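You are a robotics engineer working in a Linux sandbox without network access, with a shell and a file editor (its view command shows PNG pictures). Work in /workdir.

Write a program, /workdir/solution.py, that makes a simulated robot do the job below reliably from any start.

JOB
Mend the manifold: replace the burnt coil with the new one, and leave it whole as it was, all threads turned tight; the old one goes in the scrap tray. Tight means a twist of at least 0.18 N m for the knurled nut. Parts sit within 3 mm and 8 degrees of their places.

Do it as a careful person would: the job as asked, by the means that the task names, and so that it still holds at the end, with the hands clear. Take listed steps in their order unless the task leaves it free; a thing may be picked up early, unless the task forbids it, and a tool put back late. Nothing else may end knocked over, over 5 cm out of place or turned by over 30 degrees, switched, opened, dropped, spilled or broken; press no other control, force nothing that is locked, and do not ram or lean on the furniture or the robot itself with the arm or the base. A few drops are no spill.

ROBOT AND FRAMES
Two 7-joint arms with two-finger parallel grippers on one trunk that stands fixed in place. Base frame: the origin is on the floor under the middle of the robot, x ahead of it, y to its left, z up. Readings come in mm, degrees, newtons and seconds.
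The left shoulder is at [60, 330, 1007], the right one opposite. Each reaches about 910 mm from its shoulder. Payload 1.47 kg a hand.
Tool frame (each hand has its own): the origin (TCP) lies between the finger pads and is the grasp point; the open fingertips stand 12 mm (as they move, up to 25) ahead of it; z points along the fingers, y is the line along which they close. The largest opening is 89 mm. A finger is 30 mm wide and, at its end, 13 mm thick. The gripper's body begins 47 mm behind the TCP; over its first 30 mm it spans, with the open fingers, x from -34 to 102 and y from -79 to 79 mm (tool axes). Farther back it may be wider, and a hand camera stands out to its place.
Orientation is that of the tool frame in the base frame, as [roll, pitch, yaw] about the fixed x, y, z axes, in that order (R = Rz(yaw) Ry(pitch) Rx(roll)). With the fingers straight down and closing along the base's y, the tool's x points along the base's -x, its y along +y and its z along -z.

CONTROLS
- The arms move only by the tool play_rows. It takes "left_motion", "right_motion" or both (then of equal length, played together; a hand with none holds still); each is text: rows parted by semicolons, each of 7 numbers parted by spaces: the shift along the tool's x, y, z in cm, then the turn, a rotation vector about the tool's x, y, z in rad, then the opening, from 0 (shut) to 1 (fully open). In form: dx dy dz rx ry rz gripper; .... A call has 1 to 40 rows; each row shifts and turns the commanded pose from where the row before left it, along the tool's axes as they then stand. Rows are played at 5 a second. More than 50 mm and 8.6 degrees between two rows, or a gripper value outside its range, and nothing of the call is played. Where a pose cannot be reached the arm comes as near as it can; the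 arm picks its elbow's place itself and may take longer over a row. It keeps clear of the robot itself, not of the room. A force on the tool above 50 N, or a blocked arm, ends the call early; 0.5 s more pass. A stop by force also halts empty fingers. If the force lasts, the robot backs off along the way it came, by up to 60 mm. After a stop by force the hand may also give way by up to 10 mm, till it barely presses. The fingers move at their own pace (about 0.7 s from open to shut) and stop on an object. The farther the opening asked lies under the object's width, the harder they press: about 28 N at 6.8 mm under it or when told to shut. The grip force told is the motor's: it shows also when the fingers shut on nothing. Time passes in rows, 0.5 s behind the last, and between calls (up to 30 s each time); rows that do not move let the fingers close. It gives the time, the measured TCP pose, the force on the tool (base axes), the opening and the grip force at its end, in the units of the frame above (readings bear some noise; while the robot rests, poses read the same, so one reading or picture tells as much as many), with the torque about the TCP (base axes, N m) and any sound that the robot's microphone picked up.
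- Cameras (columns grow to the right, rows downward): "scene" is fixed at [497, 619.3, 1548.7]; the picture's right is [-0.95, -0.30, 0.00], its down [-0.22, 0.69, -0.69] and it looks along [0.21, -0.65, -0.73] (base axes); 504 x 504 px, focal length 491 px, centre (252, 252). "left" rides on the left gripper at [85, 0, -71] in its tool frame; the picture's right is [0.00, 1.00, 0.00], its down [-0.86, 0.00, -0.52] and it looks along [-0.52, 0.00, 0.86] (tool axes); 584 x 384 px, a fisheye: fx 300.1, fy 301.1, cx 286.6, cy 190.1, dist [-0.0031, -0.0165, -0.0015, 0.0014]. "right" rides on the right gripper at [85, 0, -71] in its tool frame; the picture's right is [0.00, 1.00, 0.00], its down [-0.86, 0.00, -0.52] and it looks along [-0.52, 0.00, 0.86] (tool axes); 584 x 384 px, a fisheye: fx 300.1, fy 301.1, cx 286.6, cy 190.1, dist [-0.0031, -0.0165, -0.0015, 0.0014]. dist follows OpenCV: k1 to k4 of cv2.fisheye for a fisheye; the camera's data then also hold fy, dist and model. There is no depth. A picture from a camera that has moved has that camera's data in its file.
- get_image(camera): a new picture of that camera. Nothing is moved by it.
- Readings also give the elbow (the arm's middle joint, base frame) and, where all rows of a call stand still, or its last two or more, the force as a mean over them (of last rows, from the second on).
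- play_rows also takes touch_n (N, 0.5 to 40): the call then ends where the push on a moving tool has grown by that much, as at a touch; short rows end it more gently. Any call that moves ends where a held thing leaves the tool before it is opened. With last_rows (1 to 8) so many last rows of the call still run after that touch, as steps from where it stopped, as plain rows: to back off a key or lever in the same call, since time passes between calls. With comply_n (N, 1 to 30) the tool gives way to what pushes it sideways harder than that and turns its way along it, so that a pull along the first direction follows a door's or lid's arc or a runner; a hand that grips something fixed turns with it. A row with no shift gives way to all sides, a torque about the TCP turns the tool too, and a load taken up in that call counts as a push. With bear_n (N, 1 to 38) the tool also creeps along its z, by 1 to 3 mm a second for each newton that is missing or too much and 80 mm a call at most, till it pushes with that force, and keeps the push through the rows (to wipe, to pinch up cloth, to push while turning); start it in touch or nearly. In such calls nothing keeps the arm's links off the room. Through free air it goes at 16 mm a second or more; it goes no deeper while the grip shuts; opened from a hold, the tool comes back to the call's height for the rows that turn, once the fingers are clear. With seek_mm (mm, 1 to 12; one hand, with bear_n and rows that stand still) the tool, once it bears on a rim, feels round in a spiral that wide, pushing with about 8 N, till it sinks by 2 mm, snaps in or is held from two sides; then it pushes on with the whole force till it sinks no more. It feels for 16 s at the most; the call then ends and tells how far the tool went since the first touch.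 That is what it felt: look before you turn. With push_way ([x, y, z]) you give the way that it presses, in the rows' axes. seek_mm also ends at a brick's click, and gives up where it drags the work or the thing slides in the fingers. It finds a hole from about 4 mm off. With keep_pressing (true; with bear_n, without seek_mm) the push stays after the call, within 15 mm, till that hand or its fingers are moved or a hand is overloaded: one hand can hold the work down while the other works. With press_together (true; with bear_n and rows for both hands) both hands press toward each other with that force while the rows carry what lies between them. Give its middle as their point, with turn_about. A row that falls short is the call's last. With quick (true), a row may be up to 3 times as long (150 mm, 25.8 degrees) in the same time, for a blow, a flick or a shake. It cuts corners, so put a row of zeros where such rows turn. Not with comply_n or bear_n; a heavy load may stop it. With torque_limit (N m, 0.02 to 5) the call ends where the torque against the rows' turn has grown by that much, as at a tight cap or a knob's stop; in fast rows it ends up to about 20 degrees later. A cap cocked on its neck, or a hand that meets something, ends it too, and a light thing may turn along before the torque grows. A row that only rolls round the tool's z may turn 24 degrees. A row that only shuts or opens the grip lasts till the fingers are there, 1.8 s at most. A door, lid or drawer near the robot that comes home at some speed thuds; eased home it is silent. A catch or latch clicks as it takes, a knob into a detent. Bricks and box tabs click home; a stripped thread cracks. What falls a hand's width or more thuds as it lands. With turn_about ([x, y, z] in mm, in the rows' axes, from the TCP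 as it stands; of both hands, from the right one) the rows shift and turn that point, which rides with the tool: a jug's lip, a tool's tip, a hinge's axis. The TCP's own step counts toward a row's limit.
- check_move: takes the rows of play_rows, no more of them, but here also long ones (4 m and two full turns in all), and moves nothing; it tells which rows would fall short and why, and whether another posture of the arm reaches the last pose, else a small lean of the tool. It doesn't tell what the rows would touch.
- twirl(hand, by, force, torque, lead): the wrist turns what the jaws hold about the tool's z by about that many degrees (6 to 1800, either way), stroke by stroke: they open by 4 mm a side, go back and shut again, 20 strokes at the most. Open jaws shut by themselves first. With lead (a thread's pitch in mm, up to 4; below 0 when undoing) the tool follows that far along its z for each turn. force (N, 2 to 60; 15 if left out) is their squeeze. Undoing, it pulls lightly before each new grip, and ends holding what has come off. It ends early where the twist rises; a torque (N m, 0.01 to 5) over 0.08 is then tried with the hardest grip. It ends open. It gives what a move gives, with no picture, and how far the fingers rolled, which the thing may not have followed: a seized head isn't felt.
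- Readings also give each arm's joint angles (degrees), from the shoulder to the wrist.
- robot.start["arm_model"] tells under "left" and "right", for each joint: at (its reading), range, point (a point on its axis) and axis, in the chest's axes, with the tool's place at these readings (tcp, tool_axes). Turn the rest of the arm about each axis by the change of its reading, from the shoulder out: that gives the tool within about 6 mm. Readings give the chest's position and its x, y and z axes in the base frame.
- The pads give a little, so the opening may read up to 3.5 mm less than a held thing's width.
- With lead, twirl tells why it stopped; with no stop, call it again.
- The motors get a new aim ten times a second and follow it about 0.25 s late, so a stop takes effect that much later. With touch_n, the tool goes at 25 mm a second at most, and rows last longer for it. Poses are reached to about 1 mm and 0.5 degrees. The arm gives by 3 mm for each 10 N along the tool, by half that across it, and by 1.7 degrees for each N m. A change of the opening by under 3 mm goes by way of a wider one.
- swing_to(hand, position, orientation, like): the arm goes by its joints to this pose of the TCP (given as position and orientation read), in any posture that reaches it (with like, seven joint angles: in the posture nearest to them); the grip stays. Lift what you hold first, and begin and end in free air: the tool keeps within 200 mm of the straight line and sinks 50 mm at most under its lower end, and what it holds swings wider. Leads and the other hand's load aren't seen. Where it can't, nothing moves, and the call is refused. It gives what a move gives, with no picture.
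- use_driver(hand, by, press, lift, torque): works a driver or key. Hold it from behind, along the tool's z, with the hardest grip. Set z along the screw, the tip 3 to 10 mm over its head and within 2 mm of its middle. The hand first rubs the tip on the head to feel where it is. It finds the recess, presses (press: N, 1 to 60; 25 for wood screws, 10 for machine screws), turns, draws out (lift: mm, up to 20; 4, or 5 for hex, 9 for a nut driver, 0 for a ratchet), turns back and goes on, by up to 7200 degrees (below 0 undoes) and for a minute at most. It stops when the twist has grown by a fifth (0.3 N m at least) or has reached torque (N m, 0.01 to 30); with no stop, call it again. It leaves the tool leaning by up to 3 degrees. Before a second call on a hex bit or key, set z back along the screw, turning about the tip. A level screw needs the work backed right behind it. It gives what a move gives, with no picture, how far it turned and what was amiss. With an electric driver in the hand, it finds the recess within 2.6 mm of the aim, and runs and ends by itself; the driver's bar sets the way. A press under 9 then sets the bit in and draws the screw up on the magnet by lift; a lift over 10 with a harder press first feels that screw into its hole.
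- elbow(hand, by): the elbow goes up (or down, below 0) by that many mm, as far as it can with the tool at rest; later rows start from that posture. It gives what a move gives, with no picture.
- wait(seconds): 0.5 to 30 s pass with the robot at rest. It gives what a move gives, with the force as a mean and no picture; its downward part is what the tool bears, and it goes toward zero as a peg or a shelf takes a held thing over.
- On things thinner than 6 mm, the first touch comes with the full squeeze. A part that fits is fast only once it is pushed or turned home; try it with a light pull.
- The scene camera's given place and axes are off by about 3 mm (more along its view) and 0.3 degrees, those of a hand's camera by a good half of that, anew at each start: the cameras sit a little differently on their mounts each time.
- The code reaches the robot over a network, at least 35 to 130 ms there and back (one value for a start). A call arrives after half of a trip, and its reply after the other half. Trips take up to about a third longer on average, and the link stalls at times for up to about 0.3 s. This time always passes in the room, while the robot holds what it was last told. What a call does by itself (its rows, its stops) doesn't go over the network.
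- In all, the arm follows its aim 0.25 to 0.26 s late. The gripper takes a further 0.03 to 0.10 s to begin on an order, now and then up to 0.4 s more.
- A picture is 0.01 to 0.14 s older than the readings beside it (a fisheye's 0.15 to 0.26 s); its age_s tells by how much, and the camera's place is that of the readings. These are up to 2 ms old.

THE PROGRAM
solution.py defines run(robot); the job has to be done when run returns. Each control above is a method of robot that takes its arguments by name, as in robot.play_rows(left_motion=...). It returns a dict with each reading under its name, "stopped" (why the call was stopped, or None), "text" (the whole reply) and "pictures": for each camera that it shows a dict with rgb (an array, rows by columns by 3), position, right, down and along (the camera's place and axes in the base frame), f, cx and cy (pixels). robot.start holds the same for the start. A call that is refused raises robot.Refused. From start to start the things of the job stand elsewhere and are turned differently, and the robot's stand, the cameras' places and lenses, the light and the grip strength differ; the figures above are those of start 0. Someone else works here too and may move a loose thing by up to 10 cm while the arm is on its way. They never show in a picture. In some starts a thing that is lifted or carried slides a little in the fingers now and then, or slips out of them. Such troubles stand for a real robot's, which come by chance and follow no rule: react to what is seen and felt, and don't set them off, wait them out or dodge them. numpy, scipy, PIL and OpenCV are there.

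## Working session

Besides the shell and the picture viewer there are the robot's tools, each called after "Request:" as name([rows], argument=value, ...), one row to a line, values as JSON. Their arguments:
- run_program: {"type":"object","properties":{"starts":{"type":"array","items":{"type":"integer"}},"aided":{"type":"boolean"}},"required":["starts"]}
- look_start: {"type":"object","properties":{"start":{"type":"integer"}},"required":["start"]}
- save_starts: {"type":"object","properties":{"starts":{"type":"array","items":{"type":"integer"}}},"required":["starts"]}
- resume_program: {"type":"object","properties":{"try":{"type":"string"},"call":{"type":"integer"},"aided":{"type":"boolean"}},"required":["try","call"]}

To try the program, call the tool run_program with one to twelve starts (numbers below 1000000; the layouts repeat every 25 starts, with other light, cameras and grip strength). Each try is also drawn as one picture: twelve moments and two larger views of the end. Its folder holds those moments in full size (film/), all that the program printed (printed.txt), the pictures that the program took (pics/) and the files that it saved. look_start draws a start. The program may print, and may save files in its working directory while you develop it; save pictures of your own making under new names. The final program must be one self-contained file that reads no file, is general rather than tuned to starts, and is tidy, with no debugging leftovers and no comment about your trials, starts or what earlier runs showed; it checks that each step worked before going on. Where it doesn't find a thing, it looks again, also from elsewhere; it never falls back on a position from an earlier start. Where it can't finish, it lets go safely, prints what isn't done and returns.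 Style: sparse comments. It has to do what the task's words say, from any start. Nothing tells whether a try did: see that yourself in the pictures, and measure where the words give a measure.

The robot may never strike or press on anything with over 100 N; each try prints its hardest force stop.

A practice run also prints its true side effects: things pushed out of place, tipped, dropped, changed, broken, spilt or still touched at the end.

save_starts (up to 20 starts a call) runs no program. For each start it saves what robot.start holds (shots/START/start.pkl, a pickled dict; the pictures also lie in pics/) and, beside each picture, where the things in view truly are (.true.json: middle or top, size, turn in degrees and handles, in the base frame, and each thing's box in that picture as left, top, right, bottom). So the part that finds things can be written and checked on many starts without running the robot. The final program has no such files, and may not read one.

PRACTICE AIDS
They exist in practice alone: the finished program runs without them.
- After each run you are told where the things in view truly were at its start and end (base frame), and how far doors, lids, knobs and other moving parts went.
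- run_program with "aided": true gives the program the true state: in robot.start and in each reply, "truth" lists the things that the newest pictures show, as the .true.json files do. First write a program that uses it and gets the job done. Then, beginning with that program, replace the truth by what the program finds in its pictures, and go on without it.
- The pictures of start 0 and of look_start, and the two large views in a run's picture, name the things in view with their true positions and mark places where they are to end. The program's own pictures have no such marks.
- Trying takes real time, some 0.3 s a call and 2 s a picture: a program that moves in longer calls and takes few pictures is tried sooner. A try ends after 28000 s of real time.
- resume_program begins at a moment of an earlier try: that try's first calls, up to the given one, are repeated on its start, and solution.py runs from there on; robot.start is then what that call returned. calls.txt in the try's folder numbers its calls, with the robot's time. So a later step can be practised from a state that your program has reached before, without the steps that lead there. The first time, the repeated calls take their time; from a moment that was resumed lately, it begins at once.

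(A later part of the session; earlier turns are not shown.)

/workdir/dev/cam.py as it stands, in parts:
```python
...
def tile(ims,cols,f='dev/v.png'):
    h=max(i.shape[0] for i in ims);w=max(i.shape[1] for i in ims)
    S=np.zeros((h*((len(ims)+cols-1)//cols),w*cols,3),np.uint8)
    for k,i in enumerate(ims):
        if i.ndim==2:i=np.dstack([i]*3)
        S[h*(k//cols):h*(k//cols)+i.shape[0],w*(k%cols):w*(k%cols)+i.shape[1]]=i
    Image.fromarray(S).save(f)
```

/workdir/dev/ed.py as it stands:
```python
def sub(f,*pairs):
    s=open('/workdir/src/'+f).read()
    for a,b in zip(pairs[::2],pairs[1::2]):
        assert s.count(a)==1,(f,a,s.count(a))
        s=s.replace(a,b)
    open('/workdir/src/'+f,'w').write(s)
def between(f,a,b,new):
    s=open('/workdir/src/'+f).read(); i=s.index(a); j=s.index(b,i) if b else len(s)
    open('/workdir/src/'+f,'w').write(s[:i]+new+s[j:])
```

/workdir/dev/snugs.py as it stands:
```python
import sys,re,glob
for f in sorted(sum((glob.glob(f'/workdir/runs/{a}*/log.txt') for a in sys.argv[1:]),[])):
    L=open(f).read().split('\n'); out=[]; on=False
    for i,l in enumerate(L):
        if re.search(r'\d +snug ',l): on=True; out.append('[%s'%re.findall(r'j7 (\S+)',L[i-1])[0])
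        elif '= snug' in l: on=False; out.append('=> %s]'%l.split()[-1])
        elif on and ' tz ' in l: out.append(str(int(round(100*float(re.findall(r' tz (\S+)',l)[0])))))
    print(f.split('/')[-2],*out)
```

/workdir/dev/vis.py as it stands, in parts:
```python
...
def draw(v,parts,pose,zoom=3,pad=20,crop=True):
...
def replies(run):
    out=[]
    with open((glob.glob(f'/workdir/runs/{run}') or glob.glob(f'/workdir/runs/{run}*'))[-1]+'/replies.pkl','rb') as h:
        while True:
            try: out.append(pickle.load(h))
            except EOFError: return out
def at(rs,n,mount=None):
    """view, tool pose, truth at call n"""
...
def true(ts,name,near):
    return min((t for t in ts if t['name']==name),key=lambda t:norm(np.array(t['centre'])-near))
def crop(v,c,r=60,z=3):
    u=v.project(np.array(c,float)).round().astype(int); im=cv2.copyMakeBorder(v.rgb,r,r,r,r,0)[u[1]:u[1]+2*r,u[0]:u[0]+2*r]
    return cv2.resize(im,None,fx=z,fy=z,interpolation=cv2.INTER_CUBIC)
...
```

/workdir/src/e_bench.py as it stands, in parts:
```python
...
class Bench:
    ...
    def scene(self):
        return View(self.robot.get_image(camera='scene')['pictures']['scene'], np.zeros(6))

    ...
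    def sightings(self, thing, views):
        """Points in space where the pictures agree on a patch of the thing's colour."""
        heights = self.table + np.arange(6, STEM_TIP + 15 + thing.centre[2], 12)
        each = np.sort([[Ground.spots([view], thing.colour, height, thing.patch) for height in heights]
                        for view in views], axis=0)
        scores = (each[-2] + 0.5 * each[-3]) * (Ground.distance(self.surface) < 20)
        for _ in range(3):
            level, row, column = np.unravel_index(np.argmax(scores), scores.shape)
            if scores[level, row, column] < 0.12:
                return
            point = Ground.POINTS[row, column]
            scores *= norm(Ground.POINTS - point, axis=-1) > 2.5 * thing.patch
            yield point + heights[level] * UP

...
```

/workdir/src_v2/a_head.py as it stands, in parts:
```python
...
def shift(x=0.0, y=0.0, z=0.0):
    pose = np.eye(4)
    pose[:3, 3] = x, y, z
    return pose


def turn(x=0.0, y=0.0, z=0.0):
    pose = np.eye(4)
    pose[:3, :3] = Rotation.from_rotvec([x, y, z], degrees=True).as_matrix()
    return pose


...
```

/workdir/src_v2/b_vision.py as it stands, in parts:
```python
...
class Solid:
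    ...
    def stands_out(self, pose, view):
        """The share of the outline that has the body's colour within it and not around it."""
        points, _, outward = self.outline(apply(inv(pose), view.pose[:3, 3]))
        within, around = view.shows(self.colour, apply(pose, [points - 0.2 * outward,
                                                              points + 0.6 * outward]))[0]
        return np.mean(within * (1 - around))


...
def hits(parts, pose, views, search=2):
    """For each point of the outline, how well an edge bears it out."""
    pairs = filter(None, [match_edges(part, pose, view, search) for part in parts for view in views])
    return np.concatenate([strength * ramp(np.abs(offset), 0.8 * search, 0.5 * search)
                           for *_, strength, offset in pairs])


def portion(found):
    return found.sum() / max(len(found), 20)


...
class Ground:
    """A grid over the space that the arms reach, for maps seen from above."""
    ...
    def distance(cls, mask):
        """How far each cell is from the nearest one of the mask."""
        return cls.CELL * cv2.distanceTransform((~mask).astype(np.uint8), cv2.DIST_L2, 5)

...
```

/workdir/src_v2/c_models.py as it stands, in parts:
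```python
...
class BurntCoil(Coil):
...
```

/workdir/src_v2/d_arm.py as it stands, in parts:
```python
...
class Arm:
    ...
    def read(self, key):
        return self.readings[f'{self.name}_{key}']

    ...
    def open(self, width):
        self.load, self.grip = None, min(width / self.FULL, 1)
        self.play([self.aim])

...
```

View /workdir/runs/036_start22/film.png

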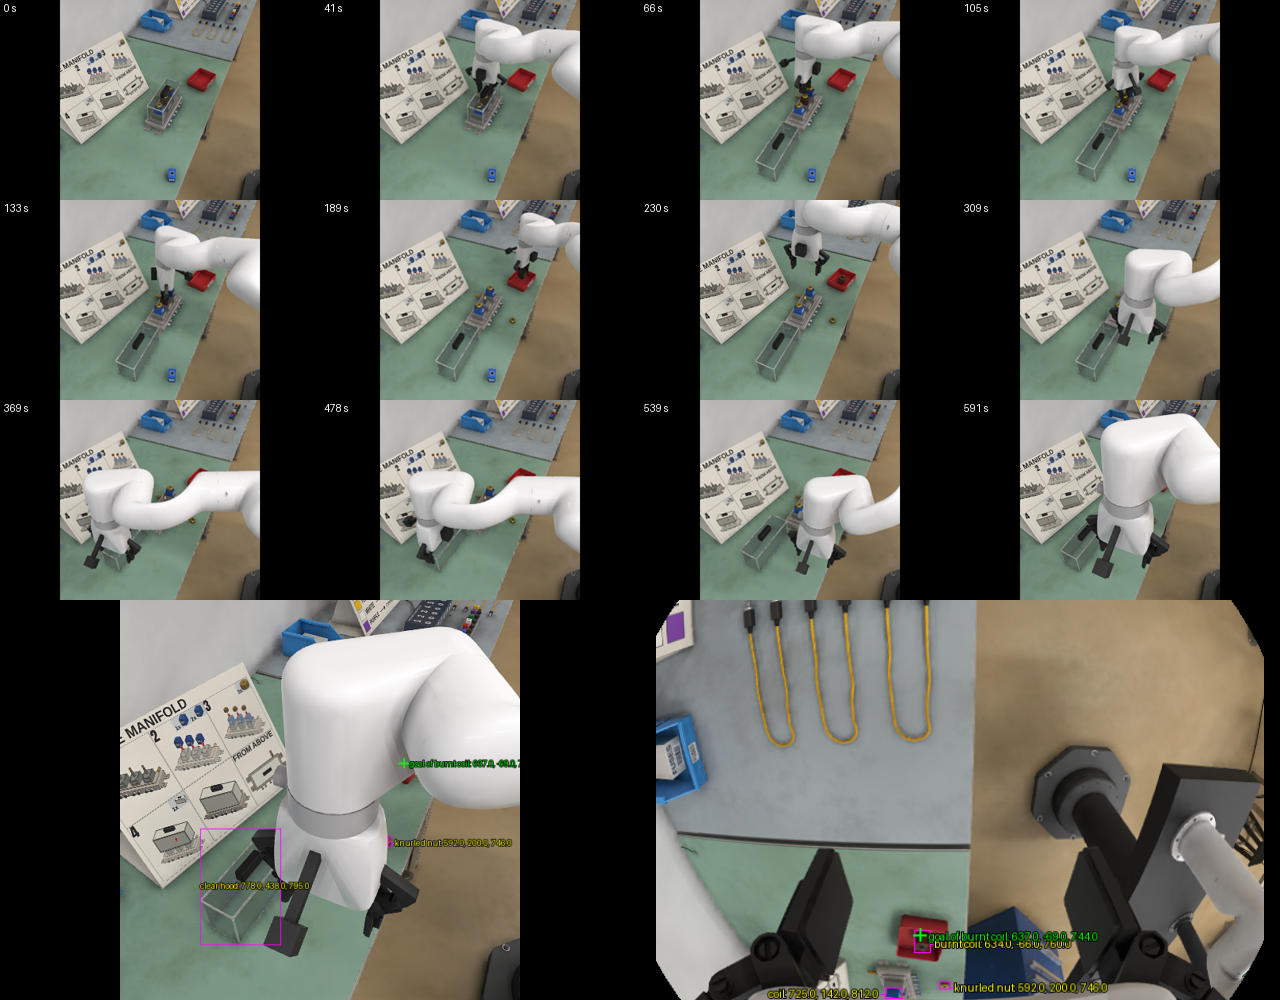

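```bash
cd /workdir; W=170 dev/lg 036_start23 118 133 all | cut -c1-190; echo; W=170 dev/lg 036_start17 222 231 all | cut -c1-190; python3 dev/snugs.py 036
```

```text
 118 194.8 > l 13 {touch_n: 3.0} [575.9,-94.1,777.9] j7 107.8 F [0.6,0.0,-0.4] tz -0.04 w 34.2 27.4 @10 TOUCH 
 119 195.6 > l 1 [575.9,-94.1,777.9] j7 107.8 F [0.11,-0.01,0.24] tz 0.02 w 34.2 28.3 
 120 195.6 fit (574.4 -98.2 739.3 y-105.5 t2.8) 0.68
 120 195.6 bestfit (574.4 -98.2 739.3 y-105.5 t2.8) 0.68
 120 195.6 = check_hold 0.55 burnt coil held (-0.2 0.5 -37.2 y0.6 t3.7) ERR [ 0.49 -0.33 -0.21] yaw 0.4 tilt 0.3/4
 120 195.6 release left 739.67
 121 197.3 > l 1 [575.9,-94.1,777.9] j7 107.8 F [0.15,0.18,-0.05] tz -0.01 w 50.6 0.0 
 122 198.8 > l 4 [576.3,-93.5,848.5] j7 108.6 F [-0.6,-1.3,-1.1] tz 0.01 w 50.6 0.1 
 122 198.8 = set_down True 
 122 198.8 in_tray
 122 198.8 locate burnt coil
 122 198.8 locate tray
 122 198.8 = in_tray False 
 122 198.8 fetch right burnt coil
 122 198.8 locate burnt coil
 122 198.8 choose_grasp right burnt coil
 122 198.8 = choose_grasp (right (575.4 -96.3 777.7 y-14.6 t180.0) 48 True) 
 123 200.0 > r 1 [560.0,-579.8,1070.1] j7 60.9 F [-0.1,0.14,-0.23] tz -0.01 w 48.0 0.0 
 124 206.8 > l 31 [561.5,579.6,1069.3] j7 57.0 F [0.9,-0.2,0.0] tz -0.01 w 50.6 0.0 
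 125 212.7 > r 26 [574.7,-96.2,848.8] j7 43.2 F [0.7,-0.1,-0.2] tz 0.0 w 48.0 0.0 
 125 212.7 sight right burnt coil
 126 213.5 > r 1 [574.5,-96.4,848.7] j7 43.2 F [0.27,0.24,-0.37] tz -0.03 w 48.0 0.1 
 127 213.5 fit (575.8 -95.2 739.7 y-107.7 t0.0) 0.60
 127 213.5 = sight 3.08 burnt coil (575.8 -95.2 739.7 y-107.7 t0.0) ERR [ 0.77 1.8 -0.33] yaw -2.7 tilt 0.0/0
 127 213.5 grasp right burnt coil (575.8 -95.2 777.7 y-17.7 t180.0) 26 True
 128 214.7 > r 2 [575.4,-94.8,809.7] j7 46.7 F [-0.2,0.0,-0.2] tz -0.02 w 48.0 0.1 
 129 217.1 > r 9 {touch_n: 3.0} [576.0,-95.3,777.4] j7 47.1 F [0.8,0.3,-0.4] tz 0.0 w 48.0 0.1 
 129 217.1 sight right burnt coil
 130 217.9 > r 1 [575.9,-95.3,777.4] j7 47.1 F [-0.15,-0.02,-0.07] tz 0.02 w 48.0 0.1 
 131 217.9 fit (576.5 -95.6 739.7 y-102.1 t0.0) 0.50
 131 217.9 = sight 5.59 burnt coil (576.5 -95.6 739.7 y-102.1 t0.0) ERR [ 1.53 1.41 -0.33] yaw 2.9 tilt 0.0/0
 131 217.9 TROUBLE the fingers missed the burnt coil
 131 217.9 STATE 5
 131 217.9 make_safe
 132 219.1 > r 1 [575.9,-95.3,777.4] j7 47.1 F [0.08,0.02,0.25] tz -0.02 w 58.3 0.0 
 133 221.9 > r 11 [576.3,-95.2,978.7] j7 44.5 F [-0.4,0.1,-1.3] tz 0.01 w 58.3 0.0 
 133 221.9 scrap_coil
 133 221.9 in_tray
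 133 221.9 locate burnt coil

 222 339.5 fit (675.2 150.2 795.2 y89.1 t0.0) 0.94
 222 339.5 = check_seated None new coil (675.0 150.3 795.6 y90.0 t0.0) ERR [-1.04 0.31 -0.36] yaw 1.0 tilt 0.0/0
 222 339.5 STATE 7
 222 339.5 fit_nut
 222 339.5 start_nut
 222 339.5 take_nut
 222 339.5 locate nut
 222 339.5 fetch left nut
 222 339.5 locate nut
 222 339.5 choose_grasp left nut
 222 339.5 = choose_grasp (left (662.8 348.6 766.7 y15.0 t180.0) 48 True) 
 223 340.5 > l 1 [675.0,149.9,878.3] j7 16.3 F [-0.17,-0.14,-0.18] tz 0.0 w 47.6 0.0 
 224 343.6 > l 12 [663.0,348.2,836.8] j7 11.6 F [0.4,0.8,-0.4] tz 0.01 w 47.6 0.1 
 224 343.6 sight left nut
 225 344.4 > l 1 [663.0,348.1,837.0] j7 11.6 F [0.09,0.02,-0.06] tz 0.02 w 47.6 0.1 
 226 344.4 fit (662.4 348.9 739.6 y-105.0 t0.0) 0.78
 226 344.4 = sight 0.59 nut (662.4 348.9 739.6 y-105.0 t0.0) ERR [-0.64 0.89 0.44] yaw 0.0 tilt 0.0/0
 226 344.4 grasp left nut (662.4 348.9 766.7 y15.0 t180.0) 26 True
 227 345.6 > l 2 [662.7,348.5,798.0] j7 11.4 F [-0.3,0.0,1.1] tz 0.01 w 47.6 0.0 
 228 347.9 > l 9 {touch_n: 3.0} [661.6,349.0,767.2] j7 11.2 F [0.1,0.4,-0.1] tz -0.02 w 47.6 0.2 
 228 347.9 sight left nut
 229 348.8 > l 1 [661.8,349.0,767.7] j7 11.3 F [0.07,-0.38,-0.18] tz 0.01 w 47.6 0.0 
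 230 348.8 fit (662.4 348.9 739.6 y-105.0 t0.0) 0.00
 230 348.8 find nut . (662.4 348.9 739.6 y-105.0 t0.0)
 230 348.8 bestfit (586.9 332.5 739.6 y140.0 t0.0) 0.84
 230 348.8 = find (586.9 332.5 739.6 y-40.0 t0.0) nut ERR [-0.14 0.54 0.44] yaw 0.0 tilt 0.0/0
 230 348.8 = sight 77.25 nut (586.9 332.5 739.6 y-40.0 t0.0) ERR [-0.14 0.54 0.44] yaw 0.0 tilt 0.0/0
 230 348.8 TROUBLE the fingers missed the nut
 230 348.8 STATE 7
 230 348.8 make_safe
 231 350.1 > l 1 [661.8,349.0,767.6] j7 11.3 F [0.08,0.04,0.06] tz -0.01 w 57.7 0.1 
036_start13 [30.8 29 34 35 => 0.33]
036_start14 [24.1 16 19 17 40 28 => 0.28]
036_start15 [25.5 22 29 31 => 0.28]
036_start17 [28.3 16 15 24 22 18 30 14 13 28 24 39 => 0.29]
036_start18 [7.3 22 29 34 37 => 0.31]
036_start19 [14.1 13 6 14 27 38 33 => 0.32]
036_start20 [30.5 15 9 18 22 21 21 22 24 30 25 => 0.27]
036_start21 [21.4 19 22 37 32 => 0.30]
036_start22
036_start23 [35.1 34 36 23 => 0.32]
036_start7 [30.3 16 29 36 26 => 0.30]
036_start9 [30.3 35 38 25 => 0.35]
```

```bash
cd /workdir; cat > dev/tmp2.py <<'EOF'
exec(open('/workdir/dev/ed.py').read())
sub('e_bench.py', '''        scores = (each[-2] + 0.5 * each[-3]) * (Ground.distance(self.surface) < 20)
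''', '''        away = np.minimum(*[norm(Ground.POINTS[..., :2] - arm.shoulder[:2], axis=-1) for arm in self.arms])
        scores = (each[-2] + 0.5 * each[-3]) * (Ground.distance(self.surface) < 20) * (away < 880)
''')
EOF
python3 dev/tmp2.py; dev/build
```

```text
1742 solution.py
```

Request:
run_program(starts=[24,122,100,101,102,103,104,105,106,107,108,109], aided=true)

```text
start 24: the program ran to its end; ended at 451 s after 286 calls; force stops 0; side effects: none; picture: runs/037_start24/film.png
truly, at the start (base frame, mm): coil middle [675.0, 108.0, 812.0], turned -90.0 degrees; new coil middle [547.0, -4.0, 756.0], turned -78.0 degrees; coil middle [675.0, -8.0, 812.0], turned -90.0 degrees; clear hood middle [675.0, 50.0, 819.0], turned -90.0 degrees; knurled nut middle [675.0, 108.0, 834.0], turned -90.0 degrees; knurled nut middle [675.0, 50.0, 834.0], turned -90.0 degrees; knurled nut middle [675.0, -8.0, 834.0], turned -90.0 degrees; burnt coil middle [675.0, 50.0, 812.0], turned -90.0 degrees; scrap tray top [664.0, -166.0, 744.0], turned -89.0 degrees; scrap tray middle [664.0, -166.0, 757.0], turned -89.0 degrees
truly, at the end (base frame, mm): coil middle [675.0, 108.0, 812.0], turned -90.0 degrees; new coil middle [675.0, 50.0, 812.0], turned -93.0 degrees; coil middle [675.0, -8.0, 812.0], turned -90.0 degrees; clear hood middle [675.0, 50.0, 819.0], turned -90.0 degrees; knurled nut middle [675.0, 108.0, 834.0], turned -90.0 degrees; knurled nut middle [675.0, 50.0, 834.0], turned -100.0 degrees; knurled nut middle [675.0, -8.0, 834.0], turned -90.0 degrees; burnt coil middle [669.0, -166.0, 760.0], turned 165.0 degrees; scrap tray top [664.0, -166.0, 744.0], turned -89.0 degrees
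  found burnt coil (670.0 -166.8 773.5 y164.6 t177.5) ERR [ 0.31 -0.68 -2.44] yaw -0.4 tilt 177.5/0
The manifold is mended.
calls 286 time 451 cpu 24

start 122: the program ran to its end; ended at 386 s after 256 calls; force stops 0; side effects: none; picture: runs/037_start122/film.png
truly, at the start (base frame, mm): coil middle [725.0, 258.0, 812.0], turned -90.0 degrees; new coil middle [574.0, 475.0, 756.0], turned -161.0 degrees; coil middle [725.0, 142.0, 812.0], turned -90.0 degrees; clear hood middle [725.0, 200.0, 819.0], turned -90.0 degrees; knurled nut middle [725.0, 258.0, 834.0], turned -90.0 degrees; knurled nut middle [725.0, 200.0, 834.0], turned -90.0 degrees; knurled nut middle [725.0, 142.0, 834.0], turned -90.0 degrees; burnt coil middle [725.0, 200.0, 812.0], turned -90.0 degrees; scrap tray top [637.0, -69.0, 744.0], turned -102.0 degrees
truly, at the end (base frame, mm): coil middle [725.0, 258.0, 812.0], turned -90.0 degrees; new coil middle [724.0, 200.0, 812.0], turned 87.0 degrees; coil middle [725.0, 142.0, 812.0], turned -90.0 degrees; clear hood middle [724.0, 200.0, 819.0], turned -90.0 degrees; knurled nut middle [725.0, 258.0, 834.0], turned -90.0 degrees; knurled nut middle [725.0, 200.0, 834.0], turned 155.0 degrees; knurled nut middle [725.0, 142.0, 834.0], turned -90.0 degrees; burnt coil middle [635.0, -72.0, 760.0], turned 179.0 degrees; scrap tray top [637.0, -69.0, 744.0], turned -102.0 degrees
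The manifold is mended.
calls 256 time 386 cpu 18

start 100: the program ran to its end; ended at 510 s after 339 calls; force stops 0; side effects: none; picture: runs/037_start100/film.png
truly, at the start (base frame, mm): coil middle [725.0, 208.0, 812.0], turned -90.0 degrees; new coil middle [578.0, 136.0, 756.0], turned -35.0 degrees; coil middle [725.0, 92.0, 812.0], turned -90.0 degrees; clear hood middle [725.0, 150.0, 819.0], turned -90.0 degrees; knurled nut middle [725.0, 208.0, 834.0], turned -90.0 degrees; knurled nut middle [725.0, 150.0, 834.0], turned -90.0 degrees; knurled nut middle [725.0, 92.0, 834.0], turned -90.0 degrees; burnt coil middle [725.0, 150.0, 812.0], turned -90.0 degrees; scrap tray top [603.0, -95.0, 744.0], turned -91.0 degrees; scrap tray middle [603.0, -95.0, 757.0], turned -91.0 degrees
truly, at the end (base frame, mm): coil middle [725.0, 208.0, 812.0], turned -90.0 degrees; new coil middle [725.0, 150.0, 812.0], turned -89.0 degrees; coil middle [725.0, 92.0, 812.0], turned -90.0 degrees; clear hood middle [726.0, 150.0, 819.0], turned -90.0 degrees; knurled nut middle [725.0, 208.0, 834.0], turned -90.0 degrees; knurled nut middle [725.0, 150.0, 834.0], turned 35.0 degrees; knurled nut middle [725.0, 92.0, 834.0], turned -90.0 degrees; burnt coil middle [601.0, -94.0, 760.0], turned -15.0 degrees; scrap tray top [603.0, -95.0, 744.0], turned -91.0 degrees
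139 216s TROUBLE the new coil slipped out of the fingers
  found new coil (578.3 135.8 739.6 y141.2 t0.0) ERR [ 0.3  -0.25 -0.35] yaw 0.2 tilt 0.0/0
195 301s TROUBLE the nut slipped out of the fingers
  found nut (714.6 328.6 739.6 y118.7 t0.0) ERR [-0.35 -0.36  0.45] yaw 0.0 tilt 0.0/0
  found nut (714.6 328.7 739.6 y59.5 t0.0) ERR [-0.41 -0.28  0.45] yaw 0.0 tilt 0.0/0
The manifold is mended.
calls 339 time 510 cpu 26

start 101: the program ran to its end; ended at 427 s after 281 calls; force stops 0; side effects: none; picture: runs/037_start101/film.png
truly, at the start (base frame, mm): coil middle [675.0, 208.0, 812.0], turned -90.0 degrees; new coil middle [724.0, 350.0, 756.0], turned 73.0 degrees; coil middle [675.0, 92.0, 812.0], turned -90.0 degrees; clear hood middle [675.0, 150.0, 819.0], turned -90.0 degrees; knurled nut middle [675.0, 208.0, 834.0], turned -90.0 degrees; knurled nut middle [675.0, 150.0, 834.0], turned -90.0 degrees; knurled nut middle [675.0, 92.0, 834.0], turned -90.0 degrees; burnt coil middle [675.0, 150.0, 812.0], turned -90.0 degrees; scrap tray top [638.0, -126.0, 744.0], turned -60.0 degrees; scrap tray middle [638.0, -126.0, 757.0], turned -60.0 degrees
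truly, at the end (base frame, mm): coil middle [675.0, 208.0, 812.0], turned -90.0 degrees; new coil middle [675.0, 150.0, 812.0], turned 87.0 degrees; coil middle [675.0, 92.0, 812.0], turned -90.0 degrees; clear hood middle [675.0, 151.0, 819.0], turned -90.0 degrees; knurled nut middle [675.0, 208.0, 834.0], turned -90.0 degrees; knurled nut middle [675.0, 150.0, 834.0], turned -158.0 degrees; knurled nut middle [675.0, 92.0, 834.0], turned -90.0 degrees; burnt coil middle [638.0, -125.0, 760.0], turned 16.0 degrees; scrap tray top [638.0, -126.0, 744.0], turned -60.0 degrees
236 365s TROUBLE the hood slipped out of the fingers
  found hood (676.2 519.8 739.8 y-89.8 t0.0) ERR [ 0.2  -0.17  0.33] yaw 0.2 tilt 0.0/0
The manifold is mended.
calls 281 time 426 cpu 23

start 102: the program ran to its end; ended at 454 s after 282 calls; force stops 0; side effects: none; picture: runs/037_start102/film.png
truly, at the start (base frame, mm): coil middle [725.0, 208.0, 812.0], turned -90.0 degrees; new coil middle [733.0, 338.0, 756.0], turned 124.0 degrees; coil middle [725.0, 92.0, 812.0], turned -90.0 degrees; clear hood middle [725.0, 150.0, 819.0], turned -90.0 degrees; knurled nut middle [725.0, 208.0, 834.0], turned -90.0 degrees; knurled nut middle [725.0, 150.0, 834.0], turned -90.0 degrees; knurled nut middle [725.0, 92.0, 834.0], turned -90.0 degrees; burnt coil middle [725.0, 150.0, 812.0], turned -90.0 degrees; scrap tray top [719.0, -103.0, 744.0], turned -66.0 degrees
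truly, at the end (base frame, mm): coil middle [725.0, 208.0, 812.0], turned -90.0 degrees; new coil middle [725.0, 150.0, 812.0], turned 87.0 degrees; coil middle [725.0, 92.0, 812.0], turned -90.0 degrees; clear hood middle [724.0, 150.0, 819.0], turned -90.0 degrees; knurled nut middle [725.0, 208.0, 834.0], turned -90.0 degrees; knurled nut middle [725.0, 150.0, 834.0], turned 43.0 degrees; knurled nut middle [725.0, 92.0, 834.0], turned -90.0 degrees; burnt coil middle [725.0, -105.0, 760.0], turned -15.0 degrees; scrap tray top [719.0, -103.0, 744.0], turned -66.0 degrees
  found burnt coil (725.2 -106.0 777.1 y-14.1 t178.1) ERR [ 0.29 -1.48  1.09] yaw 0.9 tilt 178.1/0
The manifold is mended.
calls 282 time 454 cpu 20

start 103: the program ran to its end; ended at 399 s after 253 calls; force stops 0; side effects: none; picture: runs/037_start103/film.png
truly, at the start (base frame, mm): coil middle [675.0, 308.0, 812.0], turned -90.0 degrees; new coil middle [748.0, 466.0, 756.0], turned 102.0 degrees; coil middle [675.0, 192.0, 812.0], turned -90.0 degrees; clear hood middle [675.0, 250.0, 819.0], turned -90.0 degrees; knurled nut middle [675.0, 308.0, 834.0], turned -90.0 degrees; knurled nut middle [675.0, 250.0, 834.0], turned -90.0 degrees; knurled nut middle [675.0, 192.0, 834.0], turned -90.0 degrees; burnt coil middle [675.0, 250.0, 812.0], turned -90.0 degrees; scrap tray top [711.0, 17.0, 744.0], turned -60.0 degrees; scrap tray middle [711.0, 17.0, 757.0], turned -60.0 degrees
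truly, at the end (base frame, mm): coil middle [675.0, 308.0, 812.0], turned -90.0 degrees; new coil middle [675.0, 250.0, 812.0], turned 87.0 degrees; coil middle [675.0, 192.0, 812.0], turned -90.0 degrees; clear hood middle [675.0, 249.0, 819.0], turned -90.0 degrees; knurled nut middle [675.0, 308.0, 834.0], turned -90.0 degrees; knurled nut middle [675.0, 250.0, 834.0], turned -154.0 degrees; knurled nut middle [675.0, 192.0, 834.0], turned -90.0 degrees; burnt coil middle [700.0, 13.0, 760.0], turned -149.0 degrees; scrap tray top [711.0, 17.0, 744.0], turned -60.0 degrees
The manifold is mended.
calls 253 time 399 cpu 18

start 104: the program ran to its end; ended at 417 s after 268 calls; force stops 0; side effects: none; picture: runs/037_start104/film.png
truly, at the start (base frame, mm): coil middle [675.0, 108.0, 812.0], turned -90.0 degrees; new coil middle [577.0, -2.0, 756.0], turned 166.0 degrees; coil middle [675.0, -8.0, 812.0], turned -90.0 degrees; clear hood middle [675.0, 50.0, 819.0], turned -90.0 degrees; knurled nut middle [675.0, 108.0, 834.0], turned -90.0 degrees; knurled nut middle [675.0, 50.0, 834.0], turned -90.0 degrees; knurled nut middle [675.0, -8.0, 834.0], turned -90.0 degrees; burnt coil middle [675.0, 50.0, 812.0], turned -90.0 degrees; scrap tray top [721.0, -255.0, 744.0], turned -73.0 degrees
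truly, at the end (base frame, mm): coil middle [675.0, 108.0, 812.0], turned -90.0 degrees; new coil middle [675.0, 50.0, 812.0], turned -93.0 degrees; coil middle [675.0, -8.0, 812.0], turned -90.0 degrees; clear hood middle [675.0, 49.0, 819.0], turned -90.0 degrees; knurled nut middle [675.0, 108.0, 834.0], turned -90.0 degrees; knurled nut middle [675.0, 50.0, 834.0], turned 138.0 degrees; knurled nut middle [675.0, -8.0, 834.0], turned -90.0 degrees; burnt coil middle [728.0, -256.0, 760.0], turned -75.0 degrees; scrap tray top [721.0, -255.0, 744.0], turned -73.0 degrees
The manifold is mended.
calls 268 time 417 cpu 20

start 105: the program ran to its end; ended at 569 s after 348 calls; force stops 0; side effects: none; picture: runs/037_start105/film.png
truly, at the start (base frame, mm): coil middle [675.0, 108.0, 812.0], turned -90.0 degrees; new coil middle [542.0, 93.0, 756.0], turned 98.0 degrees; coil middle [675.0, -8.0, 812.0], turned -90.0 degrees; clear hood middle [675.0, 50.0, 819.0], turned -90.0 degrees; knurled nut middle [675.0, 108.0, 834.0], turned -90.0 degrees; knurled nut middle [675.0, 50.0, 834.0], turned -90.0 degrees; knurled nut middle [675.0, -8.0, 834.0], turned -90.0 degrees; burnt coil middle [675.0, 50.0, 812.0], turned -90.0 degrees; scrap tray top [685.0, -224.0, 744.0], turned -120.0 degrees
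truly, at the end (base frame, mm): coil middle [675.0, 108.0, 812.0], turned -90.0 degrees; new coil middle [675.0, 50.0, 812.0], turned 91.0 degrees; coil middle [675.0, -8.0, 812.0], turned -90.0 degrees; clear hood middle [676.0, 51.0, 819.0], turned -90.0 degrees; knurled nut middle [675.0, 108.0, 834.0], turned -90.0 degrees; knurled nut middle [675.0, 50.0, 834.0], turned -145.0 degrees; knurled nut middle [675.0, -8.0, 834.0], turned -90.0 degrees; burnt coil middle [686.0, -224.0, 760.0], turned -120.0 degrees; scrap tray top [685.0, -224.0, 744.0], turned -120.0 degrees
131 223s TROUBLE the fingers missed the burnt coil
  found burnt coil (552.0 -125.6 771.2 y-103.6 t179.7) ERR [-0.02 -0.66 -0.81] yaw 1.4 tilt 179.7/0
  found burnt coil (685.0 -223.5 775.3 y-118.8 t174.9) ERR [ 0.3   1.09 -0.64] yaw 1.2 tilt 174.9/0
208 350s TROUBLE the fingers missed the new coil
  found new coil (526.3 15.8 739.4 y125.1 t0.0) ERR [ 0.29 -0.19 -0.57] yaw 0.1 tilt 0.0/0
The manifold is mended.
calls 348 time 569 cpu 32

start 106: the program ran to its end; ended at 687 s after 421 calls; force stops 0; side effects: none; picture: runs/037_start106/film.png
truly, at the start (base frame, mm): coil middle [675.0, 108.0, 812.0], turned -90.0 degrees; new coil middle [643.0, 332.0, 756.0], turned -46.0 degrees; coil middle [675.0, -8.0, 812.0], turned -90.0 degrees; clear hood middle [675.0, 50.0, 819.0], turned -90.0 degrees; knurled nut middle [675.0, 108.0, 834.0], turned -90.0 degrees; knurled nut middle [675.0, 50.0, 834.0], turned -90.0 degrees; knurled nut middle [675.0, -8.0, 834.0], turned -90.0 degrees; burnt coil middle [675.0, 50.0, 812.0], turned -90.0 degrees; scrap tray top [736.0, -207.0, 744.0], turned -80.0 degrees
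truly, at the end (base frame, mm): coil middle [675.0, 108.0, 812.0], turned -90.0 degrees; new coil middle [676.0, 50.0, 812.0], turned -93.0 degrees; coil middle [675.0, -8.0, 812.0], turned -90.0 degrees; clear hood middle [675.0, 51.0, 819.0], turned -90.0 degrees; knurled nut middle [675.0, 108.0, 834.0], turned -90.0 degrees; knurled nut middle [675.0, 50.0, 834.0], turned -139.0 degrees; knurled nut middle [675.0, -8.0, 834.0], turned -90.0 degrees; burnt coil middle [550.0, -126.0, 756.0], turned -105.0 degrees; scrap tray top [736.0, -207.0, 744.0], turned -80.0 degrees
131 214s TROUBLE the fingers missed the burnt coil
  found burnt coil (550.4 -125.1 771.5 y-104.1 t179.8) ERR [ 0.39  0.83 -0.53] yaw 0.9 tilt 179.8/0
164 276s TROUBLE the fingers missed the burnt coil
  found burnt coil (550.5 -125.1 771.5 y-103.8 t179.5) ERR [ 0.49  0.78 -0.52] yaw 1.2 tilt 179.5/0
197 337s TROUBLE the fingers missed the burnt coil
  found burnt coil (550.4 -125.1 771.5 y-103.4 t179.8) ERR [ 0.44  0.87 -0.45] yaw 1.6 tilt 179.8/0
230 396s TROUBLE the fingers missed the burnt coil
  found burnt coil (550.6 -125.1 771.6 y-103.9 t179.3) ERR [ 0.66  0.72 -0.36] yaw 1.1 tilt 179.3/0
263 456s TROUBLE the fingers missed the burnt coil
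376 619s TROUBLE the hood slipped out of the fingers
  found hood (700.4 503.8 739.6 y-89.9 t0.0) ERR [ 0.38 -0.15  0.15] yaw 0.1 tilt 0.0/0
Not done: put the burnt coil in the tray (the fingers missed the burnt coil).
calls 421 time 687 cpu 45

start 107: the program ran to its end; ended at 505 s after 301 calls; force stops 0; side effects: none; picture: runs/037_start107/film.png
truly, at the start (base frame, mm): coil middle [675.0, 158.0, 812.0], turned -90.0 degrees; new coil middle [699.0, 398.0, 756.0], turned -61.0 degrees; coil middle [675.0, 42.0, 812.0], turned -90.0 degrees; clear hood middle [675.0, 100.0, 819.0], turned -90.0 degrees; knurled nut middle [675.0, 158.0, 834.0], turned -90.0 degrees; knurled nut middle [675.0, 100.0, 834.0], turned -90.0 degrees; knurled nut middle [675.0, 42.0, 834.0], turned -90.0 degrees; burnt coil middle [675.0, 100.0, 812.0], turned -90.0 degrees; scrap tray top [692.0, -147.0, 744.0], turned -109.0 degrees; scrap tray middle [692.0, -147.0, 757.0], turned -109.0 degrees
truly, at the end (base frame, mm): coil middle [675.0, 158.0, 812.0], turned -90.0 degrees; new coil middle [675.0, 100.0, 812.0], turned -93.0 degrees; coil middle [675.0, 42.0, 812.0], turned -90.0 degrees; clear hood middle [676.0, 101.0, 819.0], turned -90.0 degrees; knurled nut middle [675.0, 158.0, 834.0], turned -90.0 degrees; knurled nut middle [675.0, 100.0, 834.0], turned -161.0 degrees; knurled nut middle [675.0, 42.0, 834.0], turned -90.0 degrees; burnt coil middle [680.0, -146.0, 760.0], turned 165.0 degrees; scrap tray top [692.0, -147.0, 744.0], turned -109.0 degrees
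  found burnt coil (681.2 -148.6 778.2 y165.6 t174.6) ERR [ 2.12 -1.35  2.24] yaw 0.6 tilt 174.6/0
  found nut (660.3 299.6 739.7 y86.9 t0.0) ERR [0.25 0.61 0.55] yaw 0.0 tilt 0.0/0
The manifold is mended.
calls 301 time 505 cpu 24

start 108: the program ran to its end; ended at 472 s after 312 calls; force stops 0; side effects: none; picture: runs/037_start108/film.png
truly, at the start (base frame, mm): coil middle [675.0, 208.0, 812.0], turned -90.0 degrees; new coil middle [537.0, 152.0, 756.0], turned 39.0 degrees; coil middle [675.0, 92.0, 812.0], turned -90.0 degrees; clear hood middle [675.0, 150.0, 819.0], turned -90.0 degrees; knurled nut middle [675.0, 208.0, 834.0], turned -90.0 degrees; knurled nut middle [675.0, 150.0, 834.0], turned -90.0 degrees; knurled nut middle [675.0, 92.0, 834.0], turned -90.0 degrees; burnt coil middle [675.0, 150.0, 812.0], turned -90.0 degrees; scrap tray top [692.0, -151.0, 744.0], turned -53.0 degrees
truly, at the end (base frame, mm): coil middle [675.0, 208.0, 812.0], turned -90.0 degrees; new coil middle [675.0, 150.0, 812.0], turned 87.0 degrees; coil middle [675.0, 92.0, 812.0], turned -90.0 degrees; clear hood middle [676.0, 150.0, 819.0], turned -90.0 degrees; knurled nut middle [675.0, 208.0, 834.0], turned -90.0 degrees; knurled nut middle [675.0, 150.0, 834.0], turned -96.0 degrees; knurled nut middle [675.0, 92.0, 834.0], turned -90.0 degrees; burnt coil middle [681.0, -136.0, 760.0], turned 120.0 degrees; scrap tray top [692.0, -151.0, 744.0], turned -53.0 degrees
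  found burnt coil (681.1 -136.5 776.0 y119.5 t179.0) ERR [-0.06 -0.24  0.  ] yaw -0.5 tilt 179.0/0
The manifold is mended.
calls 312 time 472 cpu 24

start 109: the program ran to its end; ended at 562 s after 362 calls; force stops 0; side effects: none; picture: runs/037_start109/film.png
truly, at the start (base frame, mm): coil middle [675.0, 158.0, 812.0], turned -90.0 degrees; new coil middle [537.0, 117.0, 756.0], turned -23.0 degrees; coil middle [675.0, 42.0, 812.0], turned -90.0 degrees; clear hood middle [675.0, 100.0, 819.0], turned -90.0 degrees; knurled nut middle [675.0, 158.0, 834.0], turned -90.0 degrees; knurled nut middle [675.0, 100.0, 834.0], turned -90.0 degrees; knurled nut middle [675.0, 42.0, 834.0], turned -90.0 degrees; burnt coil middle [675.0, 100.0, 812.0], turned -90.0 degrees; scrap tray top [585.0, -195.0, 744.0], turned -67.0 degrees; scrap tray middle [585.0, -195.0, 757.0], turned -67.0 degrees
truly, at the end (base frame, mm): coil middle [675.0, 158.0, 812.0], turned -90.0 degrees; new coil middle [675.0, 100.0, 812.0], turned 87.0 degrees; coil middle [675.0, 42.0, 812.0], turned -90.0 degrees; clear hood middle [675.0, 99.0, 819.0], turned -90.0 degrees; knurled nut middle [675.0, 158.0, 834.0], turned -90.0 degrees; knurled nut middle [675.0, 100.0, 834.0], turned 109.0 degrees; knurled nut middle [675.0, 42.0, 834.0], turned -90.0 degrees; burnt coil middle [584.0, -192.0, 760.0], turned 15.0 degrees; scrap tray top [585.0, -195.0, 744.0], turned -67.0 degrees
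177 279s TROUBLE the nut slipped out of the fingers
  found nut (671.1 206.5 752.9 y178.3 t90.2) ERR [-0.65  0.26 -0.14] yaw 0.0 tilt 90.2/90
225 351s TROUBLE the nut could not be taken up
  found nut (673.6 232.7 739.6 y108.8 t0.0) ERR [-0.36 -0.34  0.45] yaw 0.0 tilt 0.0/0
The manifold is mended.
calls 362 time 562 cpu 31
```

```bash
cd /workdir; grep -E "sight|fit |TROUBLE|choose_grasp \(" runs/037_start106/log.txt | awk '$1>=124 && $1<=264' | grep -vE "bestfit|sight (left|right)|t17[0-9]|t9[0-9]" | cut -c1-150 | sed 's/  */ /g' | head -40; cat dev/vis.py
```

```text
 127 210.0 fit (551.1 -125.0 739.6 y-100.8 t0.0) 0.57
 127 210.0 = sight 4.45 burnt coil (551.1 -125.0 739.6 y-100.8 t0.0) ERR [ 1.06 1.01 -0.35] yaw 4.2 tilt 0.0/0
 131 214.4 fit (552.2 -125.5 739.6 y-108.8 t0.0) 0.40
 131 214.4 = sight 8.03 burnt coil (552.2 -125.5 739.6 y-108.8 t0.0) ERR [ 2.25 0.52 -0.35] yaw -3.8 tilt 0.0/0
 131 214.4 TROUBLE the fingers missed the burnt coil
 155 253.1 = choose_grasp (right (553.9 -126.0 777.0 y-14.1 t165.1) 48 True) 
 164 275.5 = sight inf burnt coil None 
 164 275.5 TROUBLE the fingers missed the burnt coil
 188 313.9 = choose_grasp (right (547.0 -124.2 777.0 y-13.7 t164.8) 48 True) 
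 197 336.6 TROUBLE the fingers missed the burnt coil
 221 374.6 = choose_grasp (right (543.6 -123.5 775.7 y-13.3 t149.9) 48 True) 
 230 396.1 TROUBLE the fingers missed the burnt coil
 263 455.8 TROUBLE the fingers missed the burnt coil
 263 455.8 = choose_grasp (left (642.5 333.6 777.6 y45.4 t180.0) 48 True) 
import json,glob,numpy as np,cv2
from PIL import Image
for _f in ['a_head','b_vision','c_models','d_arm','e_bench','f_job']: exec(open(f'/workdir/src/{_f}.py').read())
from cam import load,tile
np.set_printoptions(precision=2,suppress=True,linewidth=200)
def view(f,mount=None,opening=None):
    p=load(f); v=View(p,np.zeros(6) if mount is None else mount,opening); v.rgb=p['rgb']; return v
def draw(v,parts,pose,zoom=3,pad=20,crop=True):
    im=v.rgb.copy(); im[v.usable<.5]=im[v.usable<.5]//2+np.array([40,0,40],np.uint8)
    im=cv2.resize(im,None,fx=zoom,fy=zoom,interpolation=cv2.INTER_CUBIC); al=[]
    for part in parts:
        m=match_edges(part,pose,v,2)
        if not m or not len(m[0]): continue
        uv=v.project(apply(pose,m[0])); al.append(uv)
        for u,s,o in zip(uv,m[3],m[4]):
            cv2.circle(im,tuple(((u+.5)*zoom-.5).round().astype(int)),1,(0,255,0) if s>.5 and abs(o)<1.3 else (255,0,0),-1)
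    if crop and al:
        al=np.vstack(al); a=np.maximum((al.min(0)-pad)*zoom,0).astype(int); b=((al.max(0)+pad)*zoom).astype(int)
        im=im[a[1]:b[1],a[0]:b[0]]
    return im
def show(p): return '%7.1f %7.1f %6.1f yaw %6.1f tilt %4.1f'%(*p[:3,3],heading(p[:3,0]),tilt(p))

import pickle,time
class R0: start=pickle.load(open('/workdir/shots/0/start.pkl','rb'))
shares=[0]; _bf=best_fit
def best_fit(*a,**k):
    r=_bf(*a,**k); shares.append(round(float(r[1]),2)); return r
_so=Solid.stands_out
def _so2(*a):
    r=_so(*a); shares[-1]='%.2f*%.2f'%(shares[-1],r) if shares and not isinstance(shares[-1],str) else r; return r
Solid.stands_out=_so2
def replies(run):
    out=[]
    with open((glob.glob(f'/workdir/runs/{run}') or glob.glob(f'/workdir/runs/{run}*'))[-1]+'/replies.pkl','rb') as h:
        while True:
            try: out.append(pickle.load(h))
            except EOFError: return out
def at(rs,n,mount=None):
    """view, tool pose, truth at call n"""
    name,kw,r=rs[n]; c=kw['camera']; p=dict(r['pictures'][c]); p['rgb']=cv2.imdecode(p['rgb'],-1)
    q=next(x[2] for x in rs[n::-1] if 'left_position' in x[2])
    v=View(p,np.zeros(6) if mount is None else np.array(mount,float),None if c=='scene' else q[c+'_gripper_width']); v.rgb=p['rgb']
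    tool=None
    if c!='scene':
        tool=shift(*q[c+'_position']); tool[:3,:3]=Rotation.from_euler('xyz',q[c+'_orientation'],degrees=True).as_matrix()
    return v,tool,[t for t in r.get('truth',[]) if 'centre' in t]
def true(ts,name,near):
    return min((t for t in ts if t['name']==name),key=lambda t:norm(np.array(t['centre'])-near))
def crop(v,c,r=60,z=3):
    u=v.project(np.array(c,float)).round().astype(int); im=cv2.copyMakeBorder(v.rgb,r,r,r,r,0)[u[1]:u[1]+2*r,u[0]:u[0]+2*r]
    return cv2.resize(im,None,fx=z,fy=z,interpolation=cv2.INTER_CUBIC)
import zlib
def state(run,n):
    with open(f'/workdir/runs/{run}/states.pkl','rb') as h:
        while True:
            try: k,z=pickle.load(h)
            except EOFError: break
            if k==n: st=pickle.loads(zlib.decompress(z))
    job=Job(R0); vars(job).update(st['job']); job.arm=job.arms[st['arm']=='right']
    for t,d in zip(job.things,st['things']): vars(t).update(d)
    for a,d in zip(job.arms,st['arms']):
        vars(a).update(d); a.load=next((t for t in job.things if t.name==d['load']),None)
    return job
```

```bash
cd /workdir; W=170 dev/lg 037_start106 156 164 all | cut -c1-170;  W=170 dev/lg 037_start106 194 197 all | cut -c1-170; cat > dev/t1.py <<'EOF'
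from vis import *
rs=replies('037_start106'); old=BurntCoil('b','brown'); ims=[]
for n in (127,131,160,164,193,197):
    if rs[n][0]!='get_image': print(n,rs[n][0]); continue
    v,tool,ts=at(rs,n); t=true(ts,'burnt coil',np.array([550,-125,756]))
    P=shift(*t['centre'][:2],740)@turn(z=t['yaw'])
    ims+= [cv2.resize(crop(v,t['centre'],75,3),(400,400))]
    print(n, portion(hits(old.parts,P,[v])), old.parts[0].stands_out(P,v), [round(portion(hits([p],P,[v])),2) for p in old.parts[:3]])
    if n in (127,131): ims.append(cv2.resize(draw(v,old.parts,P),(400,400)))
tile(ims,4)
EOF
cat dev/py; cat dev/cam.py | tail -12; dev/py dev/t1.py
```

```text
 156 257.9 > r 1 [559.3,-581.0,1069.9] j7 60.2 F [0.03,0.13,0.06] tz 0.02 w 47.5 0.0 
 157 264.9 > l 32 [560.4,579.0,1073.0] j7 55.9 F [0.5,-0.2,-0.4] tz 0.02 w 88.9 0.0 
 158 270.5 > r 25 [555.0,-127.4,847.6] j7 31.9 F [-0.4,-0.1,0.9] tz 0.01 w 47.5 0.0 
 158 270.5 sight right burnt coil
 159 271.3 > r 1 [554.5,-127.6,847.1] j7 31.9 F [-0.03,0.27,0.26] tz -0.03 w 47.5 0.1 
 160 271.3 fit (551.3 -125.3 771.5 y-108.6 t179.8) 0.59
 160 271.3 = sight 4.49 burnt coil (551.3 -125.3 771.5 y-108.6 t179.8) ERR [ 1.35 0.68 -0.53] yaw -3.6 tilt 179.8/0
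 160 271.3 grasp right burnt coil (554.8 -126.4 777.0 y-18.6 t165.1) 26 True
 161 272.4 > r 2 [554.0,-126.8,808.6] j7 34.7 F [0.1,-0.6,-0.4] tz -0.01 w 47.5 0.0 
 162 274.8 > r 9 {touch_n: 3.0} [554.7,-125.7,776.9] j7 34.3 F [-0.4,0.1,-0.2] tz 0.02 w 47.5 0.1 
 162 274.8 sight right burnt coil
 163 275.5 > r 1 [554.9,-125.7,777.4] j7 34.3 F [-0.52,0.0,-0.08] tz 0.03 w 47.5 0.1 
 164 275.5 fit (550.5 -125.7 771.5 y-104.5 t179.8) 0.39
 164 275.5 = sight inf burnt coil None 
 164 275.5 TROUBLE the fingers missed the burnt coil
 164 275.5 STATE 5
 164 275.5 make_safe
 194 333.5 > r 2 [547.2,-123.7,809.1] j7 65.0 F [0.2,0.0,-0.3] tz 0.02 w 47.5 0.2 
 195 335.8 > r 9 {touch_n: 3.0} [547.0,-124.5,777.3] j7 67.9 F [0.2,-0.5,0.2] tz 0.01 w 47.5 0.0 
 195 335.8 sight right burnt coil
 196 336.6 > r 1 [547.3,-124.6,777.8] j7 67.9 F [0.07,0.23,0.33] tz -0.02 w 47.5 0.1 
 197 336.6 fit (552.4 -125.8 771.5 y-100.5 t179.5) 0.49
 197 336.6 = sight 8.05 burnt coil (552.4 -125.8 771.5 y-100.5 t179.5) ERR [ 2.43 0.07 -0.52] yaw 4.5 tilt 179.5/0
 197 336.6 TROUBLE the fingers missed the burnt coil
 197 336.6 STATE 5
 197 336.6 make_safe
#!/bin/bash
PYTHONPATH=/workdir/dev:$PYTHONPATH exec python3 "$@"
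    for x in range(-int(hx//step)*step,int(hx)+1,step):
        cv2.line(o,(int(round((x+hx)/res)),0),(int(round((x+hx)/res)),9999),(255,0,0) if x==0 else (255,255,0),1)
    for y in range(-int(hy//step)*step,int(hy)+1,step):
        cv2.line(o,(0,int(round((y+hy)/res))),(9999,int(round((y+hy)/res))),(255,0,0) if y==0 else (255,255,0),1)
    return cv2.addWeighted(im,.7,o,.3,0)
def tile(ims,cols,f='dev/v.png'):
    h=max(i.shape[0] for i in ims);w=max(i.shape[1] for i in ims)
    S=np.zeros((h*((len(ims)+cols-1)//cols),w*cols,3),np.uint8)
    for k,i in enumerate(ims):
        if i.ndim==2:i=np.dstack([i]*3)
        S[h*(k//cols):h*(k//cols)+i.shape[0],w*(k%cols):w*(k%cols)+i.shape[1]]=i
    Image.fromarray(S).save(f)
127 0.25462538 0.90080327 [np.float32(0.3), np.float32(0.1), np.float32(0.26)]
131 0.22608058 0.95331585 [np.float32(0.31), np.float32(0.05), np.float32(0.11)]
160 0.38258454 0.9298031 [np.float32(0.46), np.float32(0.14), np.float32(0.37)]
164 0.14020246 0.8191643 [np.float32(0.22), np.float32(0.02), np.float32(0.01)]
193 0.2852102 0.97494966 [np.float32(0.37), np.float32(0.03), np.float32(0.25)]
197 0.12412132 0.95727426 [np.float32(0.16), np.float32(0.05), np.float32(0.07)]
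```

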